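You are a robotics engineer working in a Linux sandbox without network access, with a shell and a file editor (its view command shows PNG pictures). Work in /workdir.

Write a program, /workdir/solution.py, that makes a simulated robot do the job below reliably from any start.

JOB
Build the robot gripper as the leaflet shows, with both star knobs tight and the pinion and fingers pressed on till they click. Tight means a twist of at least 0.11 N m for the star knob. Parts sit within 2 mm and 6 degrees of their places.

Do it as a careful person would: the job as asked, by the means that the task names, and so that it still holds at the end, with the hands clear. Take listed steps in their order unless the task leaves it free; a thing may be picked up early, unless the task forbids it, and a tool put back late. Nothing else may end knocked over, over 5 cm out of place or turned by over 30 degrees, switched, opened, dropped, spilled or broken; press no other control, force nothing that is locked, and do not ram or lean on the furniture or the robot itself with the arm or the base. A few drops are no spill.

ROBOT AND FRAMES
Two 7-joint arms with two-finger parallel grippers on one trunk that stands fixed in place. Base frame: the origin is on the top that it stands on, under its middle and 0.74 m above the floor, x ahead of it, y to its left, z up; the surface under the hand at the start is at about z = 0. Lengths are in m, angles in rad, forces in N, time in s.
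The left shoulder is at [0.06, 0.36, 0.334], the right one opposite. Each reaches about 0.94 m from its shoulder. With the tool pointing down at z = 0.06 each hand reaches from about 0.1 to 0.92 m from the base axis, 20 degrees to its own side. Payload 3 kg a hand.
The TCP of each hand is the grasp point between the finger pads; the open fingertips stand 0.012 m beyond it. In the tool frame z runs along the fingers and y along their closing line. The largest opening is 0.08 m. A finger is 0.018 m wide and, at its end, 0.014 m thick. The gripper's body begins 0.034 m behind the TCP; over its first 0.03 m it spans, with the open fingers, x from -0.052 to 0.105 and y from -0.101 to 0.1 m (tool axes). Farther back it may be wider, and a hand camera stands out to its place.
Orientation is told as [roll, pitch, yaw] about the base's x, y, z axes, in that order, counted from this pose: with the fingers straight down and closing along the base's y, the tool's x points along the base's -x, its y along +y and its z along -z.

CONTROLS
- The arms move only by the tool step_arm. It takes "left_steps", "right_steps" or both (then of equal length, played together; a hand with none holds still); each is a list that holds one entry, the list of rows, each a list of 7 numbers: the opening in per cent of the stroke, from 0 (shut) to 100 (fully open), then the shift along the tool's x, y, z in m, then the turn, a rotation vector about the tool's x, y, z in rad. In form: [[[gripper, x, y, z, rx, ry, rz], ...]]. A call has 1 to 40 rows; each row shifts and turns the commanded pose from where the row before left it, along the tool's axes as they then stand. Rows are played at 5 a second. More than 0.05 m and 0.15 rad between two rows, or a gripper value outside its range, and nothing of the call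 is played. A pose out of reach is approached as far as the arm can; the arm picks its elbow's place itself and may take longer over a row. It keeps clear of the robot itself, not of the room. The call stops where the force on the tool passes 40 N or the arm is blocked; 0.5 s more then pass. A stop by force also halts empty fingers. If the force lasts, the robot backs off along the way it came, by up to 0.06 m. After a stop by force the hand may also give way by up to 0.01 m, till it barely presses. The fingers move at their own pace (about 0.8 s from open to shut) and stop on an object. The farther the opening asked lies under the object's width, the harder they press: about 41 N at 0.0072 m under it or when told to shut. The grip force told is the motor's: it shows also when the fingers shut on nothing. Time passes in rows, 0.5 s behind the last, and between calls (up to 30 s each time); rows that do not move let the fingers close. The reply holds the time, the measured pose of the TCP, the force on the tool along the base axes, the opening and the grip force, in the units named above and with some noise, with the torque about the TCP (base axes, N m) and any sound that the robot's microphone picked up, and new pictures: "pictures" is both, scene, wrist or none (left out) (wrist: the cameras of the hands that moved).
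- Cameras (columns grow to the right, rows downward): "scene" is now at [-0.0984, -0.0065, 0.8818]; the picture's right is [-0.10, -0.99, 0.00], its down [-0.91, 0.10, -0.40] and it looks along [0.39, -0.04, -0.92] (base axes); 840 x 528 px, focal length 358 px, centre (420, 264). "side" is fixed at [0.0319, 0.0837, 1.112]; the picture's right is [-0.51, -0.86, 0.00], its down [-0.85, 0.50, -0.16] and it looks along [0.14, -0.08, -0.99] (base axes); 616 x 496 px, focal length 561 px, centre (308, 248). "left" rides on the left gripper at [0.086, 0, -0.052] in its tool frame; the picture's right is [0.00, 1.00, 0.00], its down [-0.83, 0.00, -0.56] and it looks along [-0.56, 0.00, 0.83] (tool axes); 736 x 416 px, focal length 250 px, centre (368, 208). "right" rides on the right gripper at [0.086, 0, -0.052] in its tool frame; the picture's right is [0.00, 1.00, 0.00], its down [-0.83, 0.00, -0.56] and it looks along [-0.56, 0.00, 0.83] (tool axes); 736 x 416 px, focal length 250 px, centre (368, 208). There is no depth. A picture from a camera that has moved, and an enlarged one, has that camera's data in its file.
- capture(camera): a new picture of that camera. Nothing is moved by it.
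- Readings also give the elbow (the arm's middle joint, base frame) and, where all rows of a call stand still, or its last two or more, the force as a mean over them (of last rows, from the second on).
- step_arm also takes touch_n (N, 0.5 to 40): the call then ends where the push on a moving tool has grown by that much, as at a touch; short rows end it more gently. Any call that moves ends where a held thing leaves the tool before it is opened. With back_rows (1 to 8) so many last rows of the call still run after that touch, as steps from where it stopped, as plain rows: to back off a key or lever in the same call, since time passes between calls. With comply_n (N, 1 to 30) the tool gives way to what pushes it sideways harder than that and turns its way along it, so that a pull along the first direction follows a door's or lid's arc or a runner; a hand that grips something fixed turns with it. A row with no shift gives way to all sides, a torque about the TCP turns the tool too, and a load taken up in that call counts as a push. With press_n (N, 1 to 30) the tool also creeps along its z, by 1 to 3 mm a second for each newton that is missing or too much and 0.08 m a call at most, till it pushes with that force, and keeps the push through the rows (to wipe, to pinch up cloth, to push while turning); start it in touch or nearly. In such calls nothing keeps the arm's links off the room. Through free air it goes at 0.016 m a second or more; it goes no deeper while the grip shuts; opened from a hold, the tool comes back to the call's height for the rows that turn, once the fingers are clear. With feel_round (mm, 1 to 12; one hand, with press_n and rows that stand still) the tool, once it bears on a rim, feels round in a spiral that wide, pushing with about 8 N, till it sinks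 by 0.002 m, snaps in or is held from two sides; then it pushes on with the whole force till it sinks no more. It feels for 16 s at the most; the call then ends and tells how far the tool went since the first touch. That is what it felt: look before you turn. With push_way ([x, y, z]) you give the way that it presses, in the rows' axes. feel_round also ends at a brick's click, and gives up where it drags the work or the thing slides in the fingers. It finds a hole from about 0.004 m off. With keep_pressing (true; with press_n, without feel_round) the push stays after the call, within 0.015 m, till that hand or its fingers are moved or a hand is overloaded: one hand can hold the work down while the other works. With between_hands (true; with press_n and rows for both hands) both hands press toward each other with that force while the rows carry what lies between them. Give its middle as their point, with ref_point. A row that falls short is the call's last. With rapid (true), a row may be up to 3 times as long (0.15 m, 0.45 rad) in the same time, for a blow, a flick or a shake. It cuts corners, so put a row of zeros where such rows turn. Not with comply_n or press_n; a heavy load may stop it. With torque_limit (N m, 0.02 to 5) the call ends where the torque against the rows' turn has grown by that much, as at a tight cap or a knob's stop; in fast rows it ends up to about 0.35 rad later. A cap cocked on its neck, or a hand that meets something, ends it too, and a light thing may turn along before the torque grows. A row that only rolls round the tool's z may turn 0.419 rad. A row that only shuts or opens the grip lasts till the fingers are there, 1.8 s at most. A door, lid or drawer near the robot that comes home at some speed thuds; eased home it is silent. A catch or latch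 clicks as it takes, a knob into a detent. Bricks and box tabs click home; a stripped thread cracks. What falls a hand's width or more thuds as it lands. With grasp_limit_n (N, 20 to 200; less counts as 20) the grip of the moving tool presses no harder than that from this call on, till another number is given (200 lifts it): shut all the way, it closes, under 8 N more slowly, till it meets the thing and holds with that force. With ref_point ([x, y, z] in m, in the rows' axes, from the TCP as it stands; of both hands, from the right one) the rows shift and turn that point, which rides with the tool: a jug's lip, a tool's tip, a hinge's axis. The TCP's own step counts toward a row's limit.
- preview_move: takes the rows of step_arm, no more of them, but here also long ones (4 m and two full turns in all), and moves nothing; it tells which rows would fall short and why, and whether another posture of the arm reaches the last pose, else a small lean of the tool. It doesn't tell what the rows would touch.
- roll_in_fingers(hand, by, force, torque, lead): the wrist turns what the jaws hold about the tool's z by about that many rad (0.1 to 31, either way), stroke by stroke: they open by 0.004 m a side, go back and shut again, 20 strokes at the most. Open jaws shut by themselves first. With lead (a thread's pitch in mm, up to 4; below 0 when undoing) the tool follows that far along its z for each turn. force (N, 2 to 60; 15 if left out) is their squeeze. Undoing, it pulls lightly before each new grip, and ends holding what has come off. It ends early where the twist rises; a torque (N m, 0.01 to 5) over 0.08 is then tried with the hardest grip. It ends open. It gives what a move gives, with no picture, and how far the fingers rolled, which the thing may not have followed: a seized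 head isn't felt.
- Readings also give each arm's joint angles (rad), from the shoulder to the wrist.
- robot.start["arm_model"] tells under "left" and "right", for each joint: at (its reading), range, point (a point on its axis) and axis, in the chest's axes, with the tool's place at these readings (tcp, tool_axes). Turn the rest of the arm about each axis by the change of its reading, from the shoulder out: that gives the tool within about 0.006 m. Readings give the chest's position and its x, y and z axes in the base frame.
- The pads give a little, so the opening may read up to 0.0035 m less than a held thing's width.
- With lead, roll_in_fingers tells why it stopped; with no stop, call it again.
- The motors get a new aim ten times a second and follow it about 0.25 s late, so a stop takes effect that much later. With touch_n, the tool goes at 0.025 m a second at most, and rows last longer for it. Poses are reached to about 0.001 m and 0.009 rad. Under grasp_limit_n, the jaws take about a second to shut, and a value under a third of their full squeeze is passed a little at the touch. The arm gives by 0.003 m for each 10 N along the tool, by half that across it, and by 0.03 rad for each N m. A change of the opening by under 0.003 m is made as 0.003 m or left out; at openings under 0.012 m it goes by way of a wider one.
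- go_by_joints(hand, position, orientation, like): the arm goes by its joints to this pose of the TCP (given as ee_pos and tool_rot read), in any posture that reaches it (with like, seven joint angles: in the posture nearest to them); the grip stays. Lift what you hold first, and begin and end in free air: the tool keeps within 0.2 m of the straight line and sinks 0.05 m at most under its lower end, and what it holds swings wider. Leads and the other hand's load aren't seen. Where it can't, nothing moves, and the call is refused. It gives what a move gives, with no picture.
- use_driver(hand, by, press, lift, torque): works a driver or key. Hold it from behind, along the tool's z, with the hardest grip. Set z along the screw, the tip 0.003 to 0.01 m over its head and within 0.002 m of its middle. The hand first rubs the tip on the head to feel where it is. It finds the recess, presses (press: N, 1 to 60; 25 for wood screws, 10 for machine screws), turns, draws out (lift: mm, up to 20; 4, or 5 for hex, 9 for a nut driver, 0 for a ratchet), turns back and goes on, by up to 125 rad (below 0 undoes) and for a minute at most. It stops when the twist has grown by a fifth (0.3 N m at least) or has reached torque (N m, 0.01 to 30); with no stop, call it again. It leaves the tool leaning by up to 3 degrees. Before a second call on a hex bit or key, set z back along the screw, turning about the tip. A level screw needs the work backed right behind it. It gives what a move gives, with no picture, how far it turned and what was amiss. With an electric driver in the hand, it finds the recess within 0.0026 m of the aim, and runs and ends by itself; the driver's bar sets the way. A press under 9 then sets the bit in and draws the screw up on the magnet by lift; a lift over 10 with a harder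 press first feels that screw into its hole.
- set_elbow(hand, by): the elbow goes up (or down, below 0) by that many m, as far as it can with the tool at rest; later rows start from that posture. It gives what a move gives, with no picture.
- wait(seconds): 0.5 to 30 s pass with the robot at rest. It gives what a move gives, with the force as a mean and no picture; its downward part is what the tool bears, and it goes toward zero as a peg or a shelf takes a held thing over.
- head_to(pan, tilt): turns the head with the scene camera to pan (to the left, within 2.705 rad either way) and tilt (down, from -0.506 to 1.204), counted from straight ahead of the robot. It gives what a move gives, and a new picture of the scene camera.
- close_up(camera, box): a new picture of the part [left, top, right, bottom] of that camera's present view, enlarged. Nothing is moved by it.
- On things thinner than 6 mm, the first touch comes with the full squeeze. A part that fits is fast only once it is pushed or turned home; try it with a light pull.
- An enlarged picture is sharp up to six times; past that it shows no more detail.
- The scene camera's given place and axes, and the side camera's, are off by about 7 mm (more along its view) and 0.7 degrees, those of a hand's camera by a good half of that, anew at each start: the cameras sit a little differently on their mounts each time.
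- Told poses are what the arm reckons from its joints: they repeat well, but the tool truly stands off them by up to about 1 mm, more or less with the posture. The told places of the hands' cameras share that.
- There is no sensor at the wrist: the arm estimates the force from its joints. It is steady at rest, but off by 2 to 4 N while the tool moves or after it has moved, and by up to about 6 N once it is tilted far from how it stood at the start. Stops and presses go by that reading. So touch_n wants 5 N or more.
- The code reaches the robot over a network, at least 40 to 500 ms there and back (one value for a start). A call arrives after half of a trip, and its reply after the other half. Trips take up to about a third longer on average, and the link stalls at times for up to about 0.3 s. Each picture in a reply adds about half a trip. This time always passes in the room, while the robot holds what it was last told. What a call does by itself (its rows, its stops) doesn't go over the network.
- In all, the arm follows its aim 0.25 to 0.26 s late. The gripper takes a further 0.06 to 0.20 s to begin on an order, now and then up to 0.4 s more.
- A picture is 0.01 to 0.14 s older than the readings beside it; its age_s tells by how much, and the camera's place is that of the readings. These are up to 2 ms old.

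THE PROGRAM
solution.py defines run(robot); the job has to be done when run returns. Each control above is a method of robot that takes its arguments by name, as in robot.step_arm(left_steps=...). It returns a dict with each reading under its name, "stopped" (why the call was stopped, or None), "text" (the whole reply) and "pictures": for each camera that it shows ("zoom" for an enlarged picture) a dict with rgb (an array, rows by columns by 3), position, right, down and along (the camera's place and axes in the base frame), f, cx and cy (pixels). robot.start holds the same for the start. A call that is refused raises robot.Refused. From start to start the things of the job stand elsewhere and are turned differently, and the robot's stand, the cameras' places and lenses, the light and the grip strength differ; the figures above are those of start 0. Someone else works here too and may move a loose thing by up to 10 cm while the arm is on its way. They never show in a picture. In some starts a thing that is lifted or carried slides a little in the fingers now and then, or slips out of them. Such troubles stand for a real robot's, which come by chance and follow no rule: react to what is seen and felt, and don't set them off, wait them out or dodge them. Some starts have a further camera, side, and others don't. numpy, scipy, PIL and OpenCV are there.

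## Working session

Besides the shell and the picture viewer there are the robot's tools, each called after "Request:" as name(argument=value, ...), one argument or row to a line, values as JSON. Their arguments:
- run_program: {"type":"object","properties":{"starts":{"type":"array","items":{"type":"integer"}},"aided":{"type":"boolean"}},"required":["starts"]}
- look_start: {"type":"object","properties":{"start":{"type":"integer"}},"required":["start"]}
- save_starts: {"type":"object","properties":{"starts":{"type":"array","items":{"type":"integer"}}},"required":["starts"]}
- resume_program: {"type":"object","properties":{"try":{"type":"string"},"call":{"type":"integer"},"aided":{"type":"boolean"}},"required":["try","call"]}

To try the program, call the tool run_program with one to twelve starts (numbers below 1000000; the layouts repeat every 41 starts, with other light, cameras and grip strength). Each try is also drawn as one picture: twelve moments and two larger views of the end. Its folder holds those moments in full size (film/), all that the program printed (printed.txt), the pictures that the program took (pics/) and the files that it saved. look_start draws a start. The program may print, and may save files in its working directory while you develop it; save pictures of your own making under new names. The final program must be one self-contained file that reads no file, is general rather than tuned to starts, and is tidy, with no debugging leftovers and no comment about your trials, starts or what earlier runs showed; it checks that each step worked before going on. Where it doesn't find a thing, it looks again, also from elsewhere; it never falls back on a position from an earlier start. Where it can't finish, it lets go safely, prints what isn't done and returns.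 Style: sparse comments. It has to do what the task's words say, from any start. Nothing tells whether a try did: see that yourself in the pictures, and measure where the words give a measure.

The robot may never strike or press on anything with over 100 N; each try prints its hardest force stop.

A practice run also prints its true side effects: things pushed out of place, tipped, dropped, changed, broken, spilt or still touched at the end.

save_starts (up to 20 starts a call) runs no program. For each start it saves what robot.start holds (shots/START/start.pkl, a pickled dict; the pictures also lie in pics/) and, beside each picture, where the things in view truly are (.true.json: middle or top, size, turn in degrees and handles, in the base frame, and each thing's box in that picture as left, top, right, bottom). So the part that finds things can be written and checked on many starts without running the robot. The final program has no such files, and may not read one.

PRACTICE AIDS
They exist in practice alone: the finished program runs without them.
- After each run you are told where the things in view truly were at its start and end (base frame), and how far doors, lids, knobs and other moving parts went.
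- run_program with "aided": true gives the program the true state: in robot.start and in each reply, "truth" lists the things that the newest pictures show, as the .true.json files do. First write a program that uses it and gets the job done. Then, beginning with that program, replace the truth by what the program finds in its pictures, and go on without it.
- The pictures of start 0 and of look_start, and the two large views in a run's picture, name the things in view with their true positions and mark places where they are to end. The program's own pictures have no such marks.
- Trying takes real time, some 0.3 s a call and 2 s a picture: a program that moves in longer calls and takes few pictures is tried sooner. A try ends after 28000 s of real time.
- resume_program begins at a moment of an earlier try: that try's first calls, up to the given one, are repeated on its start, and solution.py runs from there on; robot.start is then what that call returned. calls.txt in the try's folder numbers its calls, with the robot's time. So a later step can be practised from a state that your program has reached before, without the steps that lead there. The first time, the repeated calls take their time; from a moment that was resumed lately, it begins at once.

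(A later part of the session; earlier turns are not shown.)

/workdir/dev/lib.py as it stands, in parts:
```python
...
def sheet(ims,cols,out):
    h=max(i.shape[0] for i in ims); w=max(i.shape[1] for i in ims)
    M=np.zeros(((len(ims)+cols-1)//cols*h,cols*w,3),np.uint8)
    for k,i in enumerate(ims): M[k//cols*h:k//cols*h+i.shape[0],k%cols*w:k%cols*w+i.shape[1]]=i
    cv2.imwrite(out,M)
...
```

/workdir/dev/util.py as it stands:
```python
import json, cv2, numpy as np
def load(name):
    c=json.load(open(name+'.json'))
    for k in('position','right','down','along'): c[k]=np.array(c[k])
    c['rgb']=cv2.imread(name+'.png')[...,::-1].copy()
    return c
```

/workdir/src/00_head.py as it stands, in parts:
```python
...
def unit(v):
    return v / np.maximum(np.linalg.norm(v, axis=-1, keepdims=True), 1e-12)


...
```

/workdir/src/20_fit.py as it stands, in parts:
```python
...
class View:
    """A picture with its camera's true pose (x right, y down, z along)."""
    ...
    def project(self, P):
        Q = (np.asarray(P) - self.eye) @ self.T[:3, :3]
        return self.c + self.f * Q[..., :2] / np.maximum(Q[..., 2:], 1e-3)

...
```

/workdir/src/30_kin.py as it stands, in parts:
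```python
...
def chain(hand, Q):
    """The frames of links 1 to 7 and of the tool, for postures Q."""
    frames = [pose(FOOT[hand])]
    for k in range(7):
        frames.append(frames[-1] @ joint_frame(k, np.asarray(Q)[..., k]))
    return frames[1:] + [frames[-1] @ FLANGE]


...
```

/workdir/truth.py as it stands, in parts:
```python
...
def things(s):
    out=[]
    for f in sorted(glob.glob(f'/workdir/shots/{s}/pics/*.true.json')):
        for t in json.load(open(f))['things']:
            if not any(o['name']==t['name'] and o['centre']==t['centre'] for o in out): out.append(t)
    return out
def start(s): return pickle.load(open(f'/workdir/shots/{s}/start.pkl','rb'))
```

```bash
cd /workdir; cat src/20_fit.py src/30_kin.py; cat dev/lib.py dev/base.py truth.py
```

```text
# ---------------------------------------------------------------- fitting models to pictures

class View:
    """A picture with its camera's true pose (x right, y down, z along)."""

    def __init__(self, picture, mount=np.zeros(6), tool=None):
        self.rgb, self.tool = picture["rgb"], tool
        self.told = pose(picture["position"], Rotation.from_matrix(
            np.c_[picture["right"], picture["down"], picture["along"]]).as_matrix())
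        self.f, self.c = picture["f"], np.array([picture["cx"], picture["cy"]]) - 0.5
        self.size = np.array(self.rgb.shape[1::-1])
        self.lab = cv2.cvtColor(cv2.GaussianBlur(self.rgb.astype(np.float32) / 255, (0, 0), 0.9), cv2.COLOR_RGB2LAB)
        self.remount(mount)

    def remount(self, mount):
        self.T = nudge(self.told, mount)
        self.eye = self.T[:3, 3]

    def project(self, P):
        Q = (np.asarray(P) - self.eye) @ self.T[:3, :3]
        return self.c + self.f * Q[..., :2] / np.maximum(Q[..., 2:], 1e-3)

    def ground(self, uv, z=0.0):
        """Where the rays through these pixels meet the height z."""
        q = (np.asarray(uv, float) - self.c) / self.f
        D = q[..., :1] * self.T[:3, 0] + q[..., 1:] * self.T[:3, 1] + self.T[:3, 2]
        return self.eye + D * (z - self.eye[2]) / np.minimum(D[..., 2:], -1e-3)

    def scale(self, P):
        """Pixels per metre at P."""
        return self.f / np.maximum((np.asarray(P) - self.eye) @ self.T[:3, 2], 1e-3)

    def shows(self, uv, margin=0.0):
        return ((uv > margin) & (uv < self.size - 1 - margin)).all(-1)

    def edges(self, shape, T, others=(), margin=4):
        """The model's visible samples: index, pixel, direction across the edge and weight."""
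        idx = shape.outline(T, self.eye, others)
        P = put(T, shape.P[idx])
        uv = self.project(P)
        along = self.project(P + 1e-4 * shape.tangent[idx] @ T[:3, :3].T) - uv
        weight = shape.length[idx] * np.minimum(1, np.linalg.norm(along, axis=1) / (1e-4 * self.scale(P)))
        keep = self.shows(uv, margin)
        return idx[keep], uv[keep], (unit(along)[:, ::-1] * [1, -1])[keep], weight[keep]


class Match:
    """The picture edges found within reach of a model's edges."""

    def __init__(self, view, shape, T, reach, others=()):
        idx, uv, normal, weight = view.edges(shape, T, others)
        self.view, self.total, self.px = view, weight.sum(), float(view.scale(put(T, shape.middle)))
        window = max(reach * self.px, 1.5)
        s = np.arange(-math.ceil(window) - 2, math.ceil(window) + 2.1, 0.5)
        strength = np.zeros((len(idx), len(s) - 2))
        if len(idx):
            line = uv[:, None] + s[:, None] * normal[:, None]
            side = (normal[:, ::-1] * [1, -1])[:, None]
            colour = sum(cv2.remap(view.lab, (line + k * side).astype(np.float32), None, cv2.INTER_CUBIC,
                                   borderMode=cv2.BORDER_REPLICATE) for k in (-1.5, 0, 1.5)) / 3
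            strength = np.linalg.norm(colour[:, 2:] - colour[:, :-2], axis=2)
        a, b, c, s = strength[:, :-2], strength[:, 1:-1], strength[:, 2:], s[2:-2]
        merit = np.where((b >= a) & (b > c) & (np.abs(s) <= window + 0.5), b / (b + 2) * np.exp(-(s / window) ** 2), 0)
        rows, k = np.arange(len(idx)), merit.argmax(1)
        a, b, c = a[rows, k], b[rows, k], c[rows, k]
        shift = s[k] + 0.25 * (a - c) / np.minimum(a - 2 * b + c, -1e-6)
        ok = (merit[rows, k] > 0) & (b > 0.45)
        self.idx, self.P, self.normal = idx[ok], shape.P[idx[ok]], normal[ok]
        self.level = ((uv * normal).sum(1) + shift)[ok]
        self.weight = (weight * b ** 2 / (b ** 2 + 1))[ok]

    def errors(self, T):
        return ((self.view.project(put(T, self.P)) * self.normal).sum(1) - self.level) / self.px

    def support(self, T, tolerance=0.15 * MM):
        return float(self.weight @ np.exp(-(self.errors(T) / max(tolerance, 0.8 / self.px)) ** 2))


def solve(errors, weight, x, sigma, tolerance, rounds=3):
    """Robust least squares, with x held near 0 by a prior of that sigma."""
    free = np.flatnonzero(sigma)
    for _ in range(rounds):
        e = errors(x)
        J = np.stack([(errors(x + 1e-6 * (np.arange(len(x)) == i)) - e) / 1e-6 for i in free], 1)
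        w = weight / (1 + (e / tolerance) ** 2) ** 2 / (0.25 * MM) ** 2
        prior = 1 / np.asarray(sigma)[free] ** 2
        x = x.copy()
        x[free] -= np.linalg.solve(J.T * w @ J + np.diag(prior), J.T @ (w * e) + prior * x[free])
    return x


def refine(views, shape, T0, sigma, others=(), start=None, reaches=(0.9, 0.5, 0.3, 0.2)):
    """The pose near T0 that best fits the edges, and the share of the model's edges that it explains."""
    x = np.zeros(6) if start is None else offset(T0, start) * (np.asarray(sigma) > 0)
    for reach in np.array(reaches) * MM:
        found = [Match(v, shape, nudge(T0, x), reach, others) for v in views]
        weight = np.concatenate([m.weight for m in found])
        if len(weight) < 10:
            return T0, 0.0
        tolerance = max(reach * 0.6, 0.7 / min(m.px for m in found))
        x = solve(lambda y: np.concatenate([m.errors(nudge(T0, y)) for m in found]), weight, x, sigma, tolerance)
    T = nudge(T0, x)
    return T, sum(m.support(T) for m in found) / sum(m.total for m in found)


def edge_maps(view, grain, P):
    """Edge strength in 8 directions, on a copy of the picture with pixels of about that grain."""
    k = min(1.0, 1 / (grain * float(view.scale(P))))
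    lab = cv2.resize(view.lab, None, fx=k, fy=k, interpolation=cv2.INTER_AREA)
    gx, gy = cv2.Sobel(lab, -1, 1, 0) / 8, cv2.Sobel(lab, -1, 0, 1) / 8
    raw = np.array([np.linalg.norm(gx * math.cos(a) + gy * math.sin(a), axis=2) for a in np.arange(8) * PI / 8])
    net = np.maximum(raw - 0.7 * np.roll(raw, 4, 0), 0)
    return np.pad(net / (net + 2.5), ((0, 0), (1, 1), (1, 1))), k


def sweep(view, shape, T0, ranges, others=(), grain=0.5 * MM, keep=3):
    """Tries a grid of nudges of T0 and gives the best few distinct poses."""
    idx, uv, normal, weight = view.edges(shape, T0, others, margin=-20)
    if len(idx) < 10:
        return []
    pick = np.searchsorted(np.cumsum(weight), (np.arange(260) + 0.5) / 260 * weight.sum())
    P, uv, normal = shape.P[idx[pick]], uv[pick], normal[pick]
    maps, k = edge_maps(view, grain, put(T0, shape.middle))
    J = np.stack([view.project(put(nudge(T0, d), P)) - uv for d in np.eye(6) * 1e-4]) * 1e4 * k
    steps = 1.5 / np.maximum(np.sqrt((J ** 2).sum(2).mean(1)), 1e-6)
    axes = [np.linspace(-r, r, 2 * math.ceil(r / s) + 1) for r, s in zip(ranges, steps)]
    grid = np.stack(np.meshgrid(*axes, indexing="ij"), -1).reshape(-1, 6).astype(np.float32)
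    way = np.round(np.arctan2(normal[:, 1], normal[:, 0]) * 8 / PI).astype(int) % 8
    base, J = ((uv + 0.5) * k + 1).astype(np.float32), J.astype(np.float32)
    score = np.concatenate([
        maps[way, np.clip((base[:, 1] + g @ J[..., 1]).astype(np.int32), 0, maps.shape[1] - 1),
             np.clip((base[:, 0] + g @ J[..., 0]).astype(np.int32), 0, maps.shape[2] - 1)].mean(1)
        for g in np.array_split(grid, len(grid) // 2000 + 1)])
    best = []
    while len(best) < keep and score.max() > (0.8 * best[0][0] if best else 0):
        i = score.argmax()
        best.append((score[i], nudge(T0, grid[i].astype(float))))
        score[(np.abs(grid - grid[i]) <= 1.6 * steps).all(1)] = 0
    return [T for _, T in best]


def locate(view, shape, T0, ranges, sigma, others=(), grain=0.5 * MM):
    fits = [refine([view], shape, T0, sigma, others, T) for T in sweep(view, shape, T0, ranges, others, grain)]
    return max(fits, key=lambda f: f[1], default=(T0, 0.0))


# ---------------------------------------------------------------- the arms

DH = [(0, 0.334, 0), (0, 0, -PI / 2), (0, 0.316, PI / 2), (0.0825, 0, PI / 2),
      (-0.0825, 0.384, -PI / 2), (0, 0, PI / 2), (0.088, 0, PI / 2)]
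FLANGE = pose((0, 0, 0.2072), rz(3 * PI / 4))
FOOT = {"left": np.array([0.06, 0.36, 0.0]), "right": np.array([0.06, -0.36, 0.0])}
SIGN = {"left": np.array([-1, 1, -1, -1, -1, -1, -1]), "right": np.array([1, 1, 1, -1, 1, -1, 1])}
ZERO = np.array([0, 0, 0, 0, 0, PI, PI / 4])
LOW = np.array([-2.862, -1.728, -2.862, -3.037, -2.862, 0.018, -2.862])
HIGH = np.array([2.862, 1.728, 2.862, -0.105, 2.862, 3.717, 2.862])


def joint_frame(k, q):
    a, d, alpha = DH[k]
    c, s, ca, sa = np.cos(q), np.sin(q), math.cos(alpha), math.sin(alpha)
    T = np.zeros(np.shape(q) + (4, 4))
    T[..., 0, 0], T[..., 0, 1], T[..., 0, 3] = c, -s, a
    T[..., 1, 0], T[..., 1, 1], T[..., 1, 2], T[..., 1, 3] = s * ca, c * ca, -sa, -sa * d
    T[..., 2, 0], T[..., 2, 1], T[..., 2, 2], T[..., 2, 3] = s * sa, c * sa, ca, ca * d
    T[..., 3, 3] = 1
    return T


def chain(hand, Q):
    """The frames of links 1 to 7 and of the tool, for postures Q."""
    frames = [pose(FOOT[hand])]
    for k in range(7):
        frames.append(frames[-1] @ joint_frame(k, np.asarray(Q)[..., k]))
    return frames[1:] + [frames[-1] @ FLANGE]


def postures(hand, T, q7=np.linspace(-2.8, 2.8, 113), margin=0.03):
    """All postures that reach the tool pose T, one family member for each angle of the last joint."""
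    T6 = T @ inv(FLANGE) @ np.linalg.inv(joint_frame(6, q7))
    w = T6[:, :3, 3] - FOOT[hand] - [0, 0, DH[0][1]]
    upper, fore = math.hypot(0.316, 0.0825), math.hypot(0.384, 0.0825)
    with np.errstate(invalid="ignore"):
        q4 = np.arccos((upper ** 2 + fore ** 2 - (w ** 2).sum(1)) / (2 * upper * fore))
        q4 -= PI + math.atan2(0.0825, 0.316) + math.atan2(0.0825, 0.384)
        # The shoulder as seen from links 5 and 6.
        sx = 0.0825 - 0.0825 * np.cos(q4) - 0.316 * np.sin(q4)
        sz = -0.384 - 0.316 * np.cos(q4) + 0.0825 * np.sin(q4)
        v = -np.einsum("nji,nj->ni", T6[:, :3, :3], w)
        q5 = np.arcsin(v[:, 2] / sx)
    found = []
    for a5 in (q5, wrap(PI - q5)):
        q6 = (np.arctan2(sz, sx * np.cos(a5)) - np.arctan2(v[:, 1], v[:, 0]) + 1) % (2 * PI) - 1
        R3 = (T6[:, :3, :3] @ np.swapaxes(joint_frame(3, q4) @ joint_frame(4, a5) @ joint_frame(5, q6), 1, 2)[:, :3, :3])
        for s in (1, -1):
            q1 = np.arctan2(s * R3[:, 1, 2], s * R3[:, 0, 2])
            q3 = np.arctan2(s * R3[:, 2, 1], -s * R3[:, 2, 0])
            found.append(np.c_[q1, s * np.arccos(np.clip(R3[:, 2, 2], -1, 1)), q3, q4, a5, q6, q7])
    Q = np.vstack(found)
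    return Q[((Q > LOW + margin) & (Q < HIGH - margin)).all(1)]

import glob, sys
sys.path.insert(0,'/workdir/dev')
for _f in sorted(glob.glob('/workdir/src/[0-9]*.py')):
    exec(compile(open(_f).read(),_f,'exec'))
from util import load
def draw(view, items, scale=1.0, flip=True, others=None):
    im=cv2.resize(view.rgb[...,::-1].copy(),None,fx=scale,fy=scale,interpolation=cv2.INTER_CUBIC)
    for k,(shape,T) in enumerate(items):
        oth=[o for o in items if o[1] is not T] if others is None else others
        idx,uv,n,w=view.edges(shape,T,oth,margin=0)
        for p in (uv+0.5)*scale-0.5:
            cv2.circle(im,(int(round(p[0]*16)),int(round(p[1]*16))),14,[(0,255,0),(255,0,255),(255,255,0),(0,255,255)][k%4],-1,cv2.LINE_AA,4)
    return im[::-1,::-1].copy() if flip else im
def sheet(ims,cols,out):
    h=max(i.shape[0] for i in ims); w=max(i.shape[1] for i in ims)
    M=np.zeros(((len(ims)+cols-1)//cols*h,cols*w,3),np.uint8)
    for k,i in enumerate(ims): M[k//cols*h:k//cols*h+i.shape[0],k%cols*w:k%cols*w+i.shape[1]]=i
    cv2.imwrite(out,M)
np.set_printoptions(precision=3,suppress=True,linewidth=160)
import numpy as np, cv2, pickle, json, time, os
from scipy.spatial.transform import Rotation as Rot
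R0=np.diag([-1.,1.,-1.])
def rpy(r): return Rot.from_euler('xyz',r).as_matrix()@R0
class H:
    def __init__(s,robot):
        s.r=robot; s.last=robot.start; s.g={'left':100,'right':100}
    def pose(s,h): return np.array(s.last[h+'_ee_pos']),rpy(s.last[h+'_tool_rot'])
    def rows(s,p0,Ra,p,R,g,v=0.04,w=0.12,hold=0):
        rv=Rot.from_matrix(Ra.T@R).as_rotvec()
        n=max(1,int(np.ceil(max(np.linalg.norm(p-p0)/v,np.linalg.norm(rv)/w))))
        out=[]
        for i in range(n):
            Ri=Ra@Rot.from_rotvec(rv*i/n).as_matrix()
            out.append([g,*(Ri.T@(p-p0)/n),*(rv/n)])
        out+= [[g,0,0,0,0,0,0]]*hold
        return [[float(x) for x in r] for r in out]
    def go(s,h,p,rot,g=None,v=0.04,w=0.12,hold=1,**kw):
        if g is not None: s.g[h]=g
        p0,Ra=s.pose(h)
        R=rpy(rot) if np.shape(rot)==(3,) else rot
        rows=s.rows(p0,Ra,np.array(p,float),R,s.g[h],v,w,hold)
        for i in range(0,len(rows),40):
            s.last=s.r.step_arm(**{h+'_steps':[rows[i:i+40]]},**kw)
            if s.last['stopped']: break
        q,Rq=s.pose(h)
        if s.last["stopped"] or np.linalg.norm(q-p)>0.003: print(h,"t",s.last['time'],'at',q,'err mm',np.round((q-p)*1000,1),'mrad',np.round(Rot.from_matrix(Rq@R.T).as_rotvec()*1000,1),'F',s.last[h+'_contact_force'],'w',s.last[h+'_grip_width'],s.last[h+'_grasp_force'],s.last['stopped'])
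        return s.last
def proj(c,P):
    d=np.asarray(P,float)-c['position']
    z=d@c['along']
    return np.stack([c['cx']+c['f']*(d@c['right'])/z,c['cy']+c['f']*(d@c['down'])/z],-1)
def save(name,c):
    cv2.imwrite(name+'.png',c['rgb'][...,::-1])
    json.dump({k:(v.tolist() if hasattr(v,'tolist') else v) for k,v in c.items() if k!='rgb'},open(name+'.json','w'))
def box(c,u,v,w,h):
    Hh,W=c['rgb'].shape[:2]
    l=int(np.clip(u-w/2,0,W-w)); t=int(np.clip(v-h/2,0,Hh-h))
    return [l,t,l+int(w),t+int(h)]
import json, glob, pickle, numpy as np
def things(s):
    out=[]
    for f in sorted(glob.glob(f'/workdir/shots/{s}/pics/*.true.json')):
        for t in json.load(open(f))['things']:
            if not any(o['name']==t['name'] and o['centre']==t['centre'] for o in out): out.append(t)
    return out
def start(s): return pickle.load(open(f'/workdir/shots/{s}/start.pkl','rb'))
```

View /workdir/start0/pics/000_scene.png

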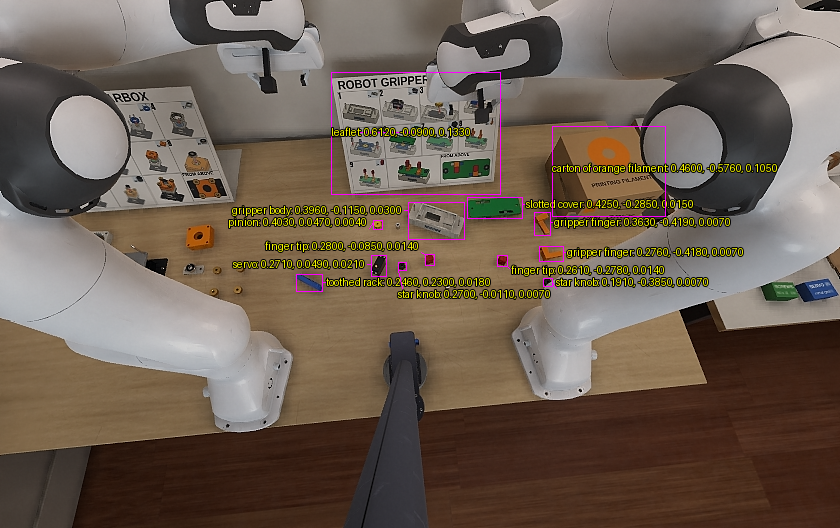

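```bash
cd /workdir; ls runs v | head -100; python -c "
from truth import *
for t in things(0): print(t)
"; cat dev/pmodels.py | sed -n 90,160p
```

```text
runs:
004_start0
005_start0
006_start0
007_start0
008_start9
009_start0
010_start0

v:
a.png
b.png
leaf0.png
leaf1.png
leaf2.png
m1.png
{'name': 'gripper body', 'centre': [0.396, -0.115, 0.03], 'size': [0.148, 0.056, 0.06], 'yaw': -116.0, 'tilt': 0, 'foot_top_z': [0.0, 0.06]}
{'name': 'servo', 'centre': [0.271, 0.049, 0.021], 'size': [0.054, 0.02, 0.041], 'yaw': 151.0, 'tilt': 0, 'foot_top_z': [0.0, 0.041]}
{'name': 'slotted cover', 'centre': [0.425, -0.285, 0.015], 'size': [0.148, 0.056, 0.005], 'yaw': -90.0, 'tilt': 0, 'foot_top_z': [0.012, 0.017]}
{'name': 'toothed rack', 'centre': [0.246, 0.23, 0.018], 'size': [0.072, 0.013, 0.036], 'yaw': -123.0, 'tilt': 0, 'foot_top_z': [0.0, 0.036]}
{'name': 'spacer', 'centre': [0.201, -0.124, 0.009], 'size': [0.012, 0.012, 0.018], 'yaw': 68.0, 'tilt': 0, 'foot_top_z': [0.0, 0.018]}
{'name': 'finger tip', 'centre': [0.261, -0.278, 0.014], 'size': [0.015, 0.021, 0.028], 'yaw': -22.0, 'tilt': 0, 'foot_top_z': [0.0, 0.028]}
{'name': 'toothed rack', 'centre': [0.068, -0.002, 0.018], 'size': [0.072, 0.013, 0.036], 'yaw': -91.0, 'tilt': 0, 'foot_top_z': [0.0, 0.036]}
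{'name': 'spacer', 'centre': [0.39, -0.009, 0.009], 'size': [0.012, 0.012, 0.018], 'yaw': 119.0, 'tilt': 0, 'foot_top_z': [0.0, 0.018]}
{'name': 'finger tip', 'centre': [0.28, -0.085, 0.014], 'size': [0.015, 0.021, 0.028], 'yaw': -166.0, 'tilt': 0, 'foot_top_z': [0.0, 0.028]}
{'name': 'pinion', 'centre': [0.403, 0.047, 0.004], 'size': [0.027, 0.027, 0.008], 'yaw': 137.0, 'tilt': 0, 'foot_top_z': [0.0, 0.008]}
{'name': 'star knob', 'centre': [0.191, -0.385, 0.007], 'size': [0.02, 0.02, 0.013], 'yaw': -120.0, 'tilt': 0, 'foot_top_z': [0.0, 0.013]}
{'name': 'gripper finger', 'centre': [0.276, -0.418, 0.007], 'size': [0.017, 0.034, 0.056], 'yaw': -81.0, 'tilt': 97, 'foot_top_z': [-0.005, 0.019]}
{'name': 'star knob', 'centre': [0.27, -0.011, 0.007], 'size': [0.02, 0.02, 0.013], 'yaw': 101.0, 'tilt': 0, 'foot_top_z': [0.0, 0.013]}
{'name': 'gripper finger', 'centre': [0.363, -0.419, 0.007], 'size': [0.017, 0.034, 0.056], 'yaw': -159.0, 'tilt': 97, 'foot_top_z': [-0.005, 0.019]}
{'name': 'leaflet', 'centre': [0.612, -0.09, 0.133], 'size': [0.42, 0.193, 0.265], 'yaw': -89.0, 'tilt': 0, 'foot_top_z': [0.0, 0.265], 'box': [0, 24, 309, 311]}
{'name': 'carton of orange filament', 'centre': [0.46, -0.576, 0.105], 'size': [0.21, 0.21, 0.07], 'yaw': -85.0, 'tilt': 0, 'foot_top_z': [0.07, 0.14]}
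    return s.done()
PC=dict(r=6,h=18,b=0.4,bore=2.8,cb=0.9,z0=0.4)
def spacer(p,counts=None):
    s=Frozen(1,counts)
    s.add(lathe(0,0,[(p['r'],p['z0']),(p['r'],p['h']-p['b']),(p['r']-p['b'],p['h'])],48),mute=(1,))
    s.add(lathe(0,0,[(p['bore'],0),(p['bore'],p['h']-p['cb']),(p['bore']+p['cb'],p['h'])]),hole=True,mute=(0,),ribs=False)
    return s.done()
PK=dict(v=8,m=9.2,ma=2.6,pk=9.6,V=8.1,M=9.0,PK=10,h=13,b=1,bore=2.8,cb=0.6,z0=1,Ma=2.6)
def knob(p,counts=None):
    s=Frozen(1,counts)
    def ring(v,m,ma,pk,z):
        a=(np.arange(6)[:,None]*PI/3+np.array([-PI/6,-ma/10,0,ma/10])).ravel(); r=np.tile([v,m,pk,m],6)
        return np.c_[r*np.cos(a),r*np.sin(a),z+0*a]
    s.add([ring(p['V'],p['M'],p['Ma'],p['PK'],p['z0']),ring(p['V'],p['M'],p['Ma'],p['PK'],p['h']-p['b']),ring(p['v'],p['m'],p['ma'],p['pk'],p['h'])],solid=False,mute=(1,))
    s.add(lathe(0,0,[(7.7,0),(7.7,p['h']-0.1)],12),mute=(0,1),ribs=False)
    s.add(lathe(0,0,[(p['bore'],0),(p['bore'],p['h']-p['cb']),(p['bore']+p['cb'],p['h'])]),hole=True,mute=(0,),ribs=False)
    return s.done()
PT=dict(x=7,y=10.3,h=28,b=1.2,r=3,z0=0.3,rx=7.6,ry=7.5,r0=4,r1=23)
def tip(p,counts=None):
    s=Frozen(1,counts)
    s.add(block(-p['x'],p['x'],-p['y'],p['y'],p['z0'],p['h'],p['b'],p['r']))
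    return s.done()
PR=dict(y0=-6.5,y1=3.0,h=16.5,z0=0.3,c0=24,c1=36,cy0=-5.6,cy1=2.1,cz=24,p0=25.2,p1=34.8,py0=-5.3,py1=1.8,pz=36,pb=1,t0=-30.6,ty=6.4,tw=1.5,tt=0.3,ta=2,w0=0.5,tz=16.5)
def rack(p,counts=None):
    s=Frozen(1,counts)
    s.add(block(-36,36,p['y0'],p['y1'],p['z0'],p['h']))
    s.add(block(p['c0'],p['c1'],p['cy0'],p['cy1'],p['h'],p['cz']))
    s.add(block(p['p0'],p['p1'],p['py0'],p['py1'],p['cz'],p['pz'],p['pb']))
    def ring(a,b,z): return np.array([[b,p['ty'],z],[-b,p['ty'],z],[-a,p['y1'],z],[a,p['y1'],z]])
    for k in range(14):
        s.add([ring(p['tw'],p['tt'],p['z0']),ring(p['tw'],p['tt'],p['tz']-p['ta']),ring(p['w0'],0.1,p['tz'])],frame=at(p['t0']+k*1.5*PI),mute=(1,))
    return s.done()
PV=dict(r=7,h=5,hx=64,hr=2.9,hb=0.8,s0=10.4,s1=49,y0=15,y1=22.6,sb=0.8,b=0.5,z0=0.5)
def cover(p,counts=None):
    s=Frozen(1.5,counts)
    s.add(block(-74,74,-28,28,p['z0'],p['h'],p['b'],p['r']))
    for k in(0,PI):
        s.add(lathe(p['hx'],0,[(p['hr'],0),(p['hr'],p['h']-p['hb']),(p['hr']+p['hb'],p['h'])],24),hole=True,ribs=False,frame=at(yaw=k),mute=(0,))
        s.add(block(p['s0'],p['s1'],-p['y1'],-p['y0'],0,p['h'],-p['sb']),hole=True,frame=at(yaw=k),mute=(0,))
    return s.done()
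PF=dict(x=8.5,y0=-7.5,y1=26.5,h=16,b=1,bx=4,by=6.5,top=56,tb=1.2,sx=5,sy=3.7,sc=19,sb=1,sd=12)
def finger(p,counts=None):
    s=Frozen(1,counts)
    s.add(block(-p['x'],p['x'],p['y0'],p['y1'],0,p['h'],p['b']))
    s.add(block(-p['bx'],p['bx'],-p['by'],p['by'],p['h'],p['top'],p['tb']))
    s.add(block(-p['sx'],p['sx'],-p['sy'],p['sy'],-p['sd'],0,-p['sb']),hole=True,frame=pose((0,p['sc']*MM,0),turn((0,PI,0))))
    return s.done()
def measure(name,build,p,vs,T0,M,rng,fixed=(),psig=[3e-3,3e-3,0,0,0,.05],crop=None,sc=1.0,reaches=[.8,.8,.5,.4,.3,.2],**kw):
    S=build(p); seen=[]
    for v in vs:
        v.remount(M)
        T,q=locate(v,S,T0,rng,[.003,.003,.001,.003,.003,rng[5]+1e-3],grain=0.3*MM); seen.append(T)
    T1=nudge(T0,np.median([offset(T0,T) for T in seen],0)*(np.array(psig)>0))
    n=len(vs)
    p,Ts,_,tv=bundle(build,p,vs,[T1],[0]*n,[M],[0]*n,[k for k in p if k not in fixed],reaches,tsig=0.0004,fixm=True,psig=psig,verbose=False,**kw)
    S=build(p)
    print(name,p,offset(T0,Ts[0])*1000,[round(float(m.support(Ts[0])/m.total),2) for m in(Match(v,S,Ts[0],2e-4) for v in vs)])
    ims=[draw(v,[(S,Ts[0])],sc) for v in vs]
    return p,Ts[0],ims
PK=dict(v=8.3,m=9.43,ma=2.57,pk=9.82,V=8.3,M=9.5,PK=10.3,h=13,b=0.6,bore=2.8,cb=0.6,z0=3.5,Ma=2.0)
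PT=dict(x=7,y=10.4,h=28,b=1.2,bh=1.2,r=3,z0=0.3,r2=1.8)
def tip(p,counts=None):
    s=Frozen(1,counts); x,y,b=p['x'],p['y'],p['b']
    s.add([rect(-x,x,-y,y,p['z0'],p['r']),rect(-x,x,-y,y,p['h']-p['bh'],p['r']),rect(b-x,x-b,b-y,y-b,p['h'],p['r2'])])
    return s.done()
PR=dict(y0=-5,y1=5.1,h=17,z0=0.4,c0=24,c1=36,cy0=-3.7,cy1=3.7,cz=24,p0=25.5,p1=34.5,py0=-3.5,py1=3.5,pz=36,pb=1.1,t0=-30.63,ty=8.35,tw=1.8,tt=0.4,ta=1.7,w0=0.65,tz=17)
PV=dict(r=7,h=5,hx=64,hr=2.8,hb=0.8,s0=10.5,s1=49.5,y0=15.1,y1=22.9,sb=0.8,b=0.5,z0=0.2)
```

```bash
cd /workdir; cat > src/35_balls.py <<'EOF'


def beads(n, a, b, r):
    return [(*p, r) for p in np.linspace(a, b, n)]


LINK_BALLS = [np.array(b) * MM for b in (
    beads(3, (0, 0, -170), (0, 0, -60), 58) + beads(2, (0, 0, 0), (0, -70, 0), 61),
    beads(2, (0, 0, 0), (0, 0, 70), 61) + beads(3, (0, -60, 0), (0, -170, 0), 59),
    beads(2, (0, 0, -100), (30, 20, -50), 60) + beads(2, (82, 0, 0), (82, 55, 0), 58),
    beads(2, (0, 0, 0), (0, 0, 55), 58) + beads(2, (-55, 50, 20), (-82, 100, 0), 60),
    [(0, 0, -225, 60), (0, 35, -185, 50)] + beads(4, (0, 72, -145), (0, 92, -50), 36) + beads(2, (0, 25, 0), (0, 75, 0), 55),
    [(0, 0, 5, 53), (44, 8, 8, 48)] + beads(2, (88, -12, 0), (88, 36, 0), 47),
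    [(0, 0, 75, 47), (42, 42, 82, 32)])]
PALM_BALLS = np.array(beads(11, (0, -84, -52), (0, 84, -52), 19) + beads(8, (0, -80, -76), (0, 80, -76), 24)
                      + beads(6, (0, -74, -98), (0, 74, -98), 29)
                      + [(-36, 0, -62, 22), (92, 0, -70, 23), (62, 0, -92, 22), (38, 0, -104, 22)]) * MM
JAW_BALLS = np.array([(x, y, 8, 4) for x in (-5.3, 0, 5.3) for y in (3.8, 10.2)]
                     + [(-2.5, 7.5, -2, 7.5), (2.5, 7.5, -2, 7.5), (0, 9.5, -13, 10), (0, 13, -26, 12.5)]) * MM


def carried(T, balls):
    """Balls (x, y, z, r) in the frames T, as seen from the base."""
    P = balls[:, :3] @ np.swapaxes(T[..., :3, :3], -1, -2) + T[..., None, :3, 3]
    return np.concatenate([P, np.broadcast_to(balls[:, 3:], P.shape[:-1] + (1,))], -1)


def hand_balls(opening):
    jaw = JAW_BALLS + [0, opening / 2, 0, 0]
    return np.vstack([PALM_BALLS, jaw, jaw * [1, -1, 1, 1]])


def arm_balls(hand, Q, tool):
    return np.concatenate([carried(F, b) for F, b in zip(chain(hand, Q), LINK_BALLS + [tool])], -2)
EOF
cat > dev/t7.py <<'EOF'
from lib import *
sys.path.insert(0,'/workdir')
from truth import *
ims=[]
for s,cam in [(0,'scene'),(0,'side'),(9,'scene'),(17,'scene')]:
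    st=start(s); v=View(st['pictures'][cam]); im=v.rgb[...,::-1].copy()
    for h in HANDS:
        q=SIGN[h]*np.array(st[h+'_joint angles'])+ZERO
        B=arm_balls(h,q,hand_balls(0.08))
        M=np.zeros(im.shape[:2],np.uint8)
        for b in B:
            d=np.random.randn(300,3); P=b[:3]+unit(d)*b[3]
            if ((P-v.eye)@v.T[:3,2]).min()<0.02: continue
            cv2.fillConvexPoly(M,cv2.convexHull(v.project(P).astype(np.int32)),1)
        c,_=cv2.findContours(M,cv2.RETR_LIST,cv2.CHAIN_APPROX_NONE); cv2.drawContours(im,c,-1,(0,255,0),1)
    ims.append(im)
sheet(ims,2,'/workdir/v/a.png')
EOF
cd dev; python t7.py
```

```text
(no output)
```

View /workdir/v/a.png

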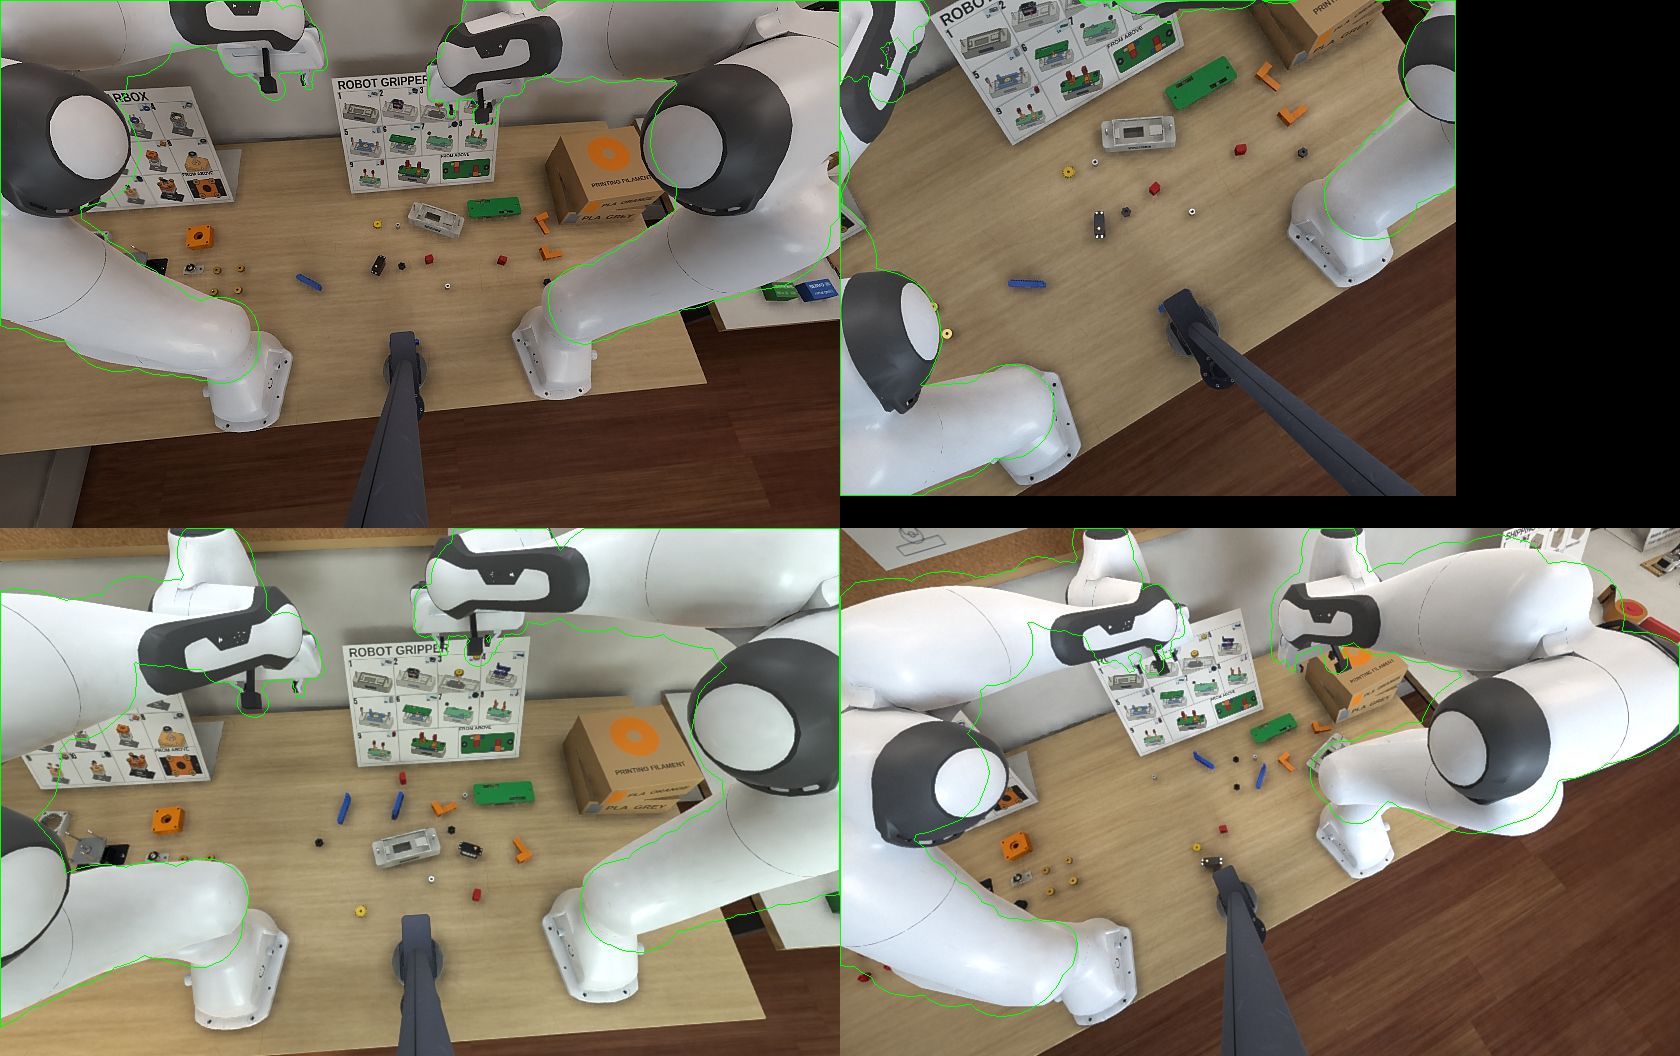

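```bash
cd /workdir/dev; cat > t7.py <<'EOF'
from lib import *
sys.path.insert(0,'/workdir')
from truth import *
ims=[]
cols=[(0,0,255),(0,160,255),(0,255,255),(0,255,0),(255,0,0),(255,0,255),(255,255,0),(0,0,0)]
for s,cam in [(9,'scene'),(17,'scene')]:
    st=start(s); v=View(st['pictures'][cam]); im=v.rgb[...,::-1].copy()
    for h in HANDS:
        q=SIGN[h]*np.array(st[h+'_joint angles'])+ZERO
        print(h,q,chain(h,q)[3][:3,3],st[h+'_elbow'])
        for F,B,c in zip(chain(h,q),LINK_BALLS+[hand_balls(.08)],cols):
            M=np.zeros(im.shape[:2],np.uint8)
            for b in carried(F,B):
                d=np.random.randn(300,3); P=b[:3]+unit(d)*b[3]
                if ((P-v.eye)@v.T[:3,2]).min()<0.02: continue
                cv2.fillConvexPoly(M,cv2.convexHull(v.project(P).astype(np.int32)),1)
            cc,_=cv2.findContours(M,cv2.RETR_LIST,cv2.CHAIN_APPROX_NONE); cv2.drawContours(im,cc,-1,c,1)
    ims.append(im)
sheet(ims,2,'/workdir/v/a.png')
EOF
python t7.py
```

```text
left [ 0.014 -0.421 -0.281 -2.505 -0.131  2.095  0.607] [0.004 0.336 0.655] [0.003, 0.3359, 0.6551]
right [ 0.36  -0.061  0.098 -2.107  0.007  2.046  1.241] [ 0.116 -0.33   0.654] [0.1161, -0.3299, 0.654]
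left [-0.634  0.354 -0.084 -1.707  0.033  2.06   0.057] [0.206 0.244 0.602] [0.2061, 0.2441, 0.602]
right [-0.171 -0.634  0.019 -2.798  0.014  2.165  0.621] [-0.059 -0.338  0.637] [-0.0591, -0.338, 0.6371]
```

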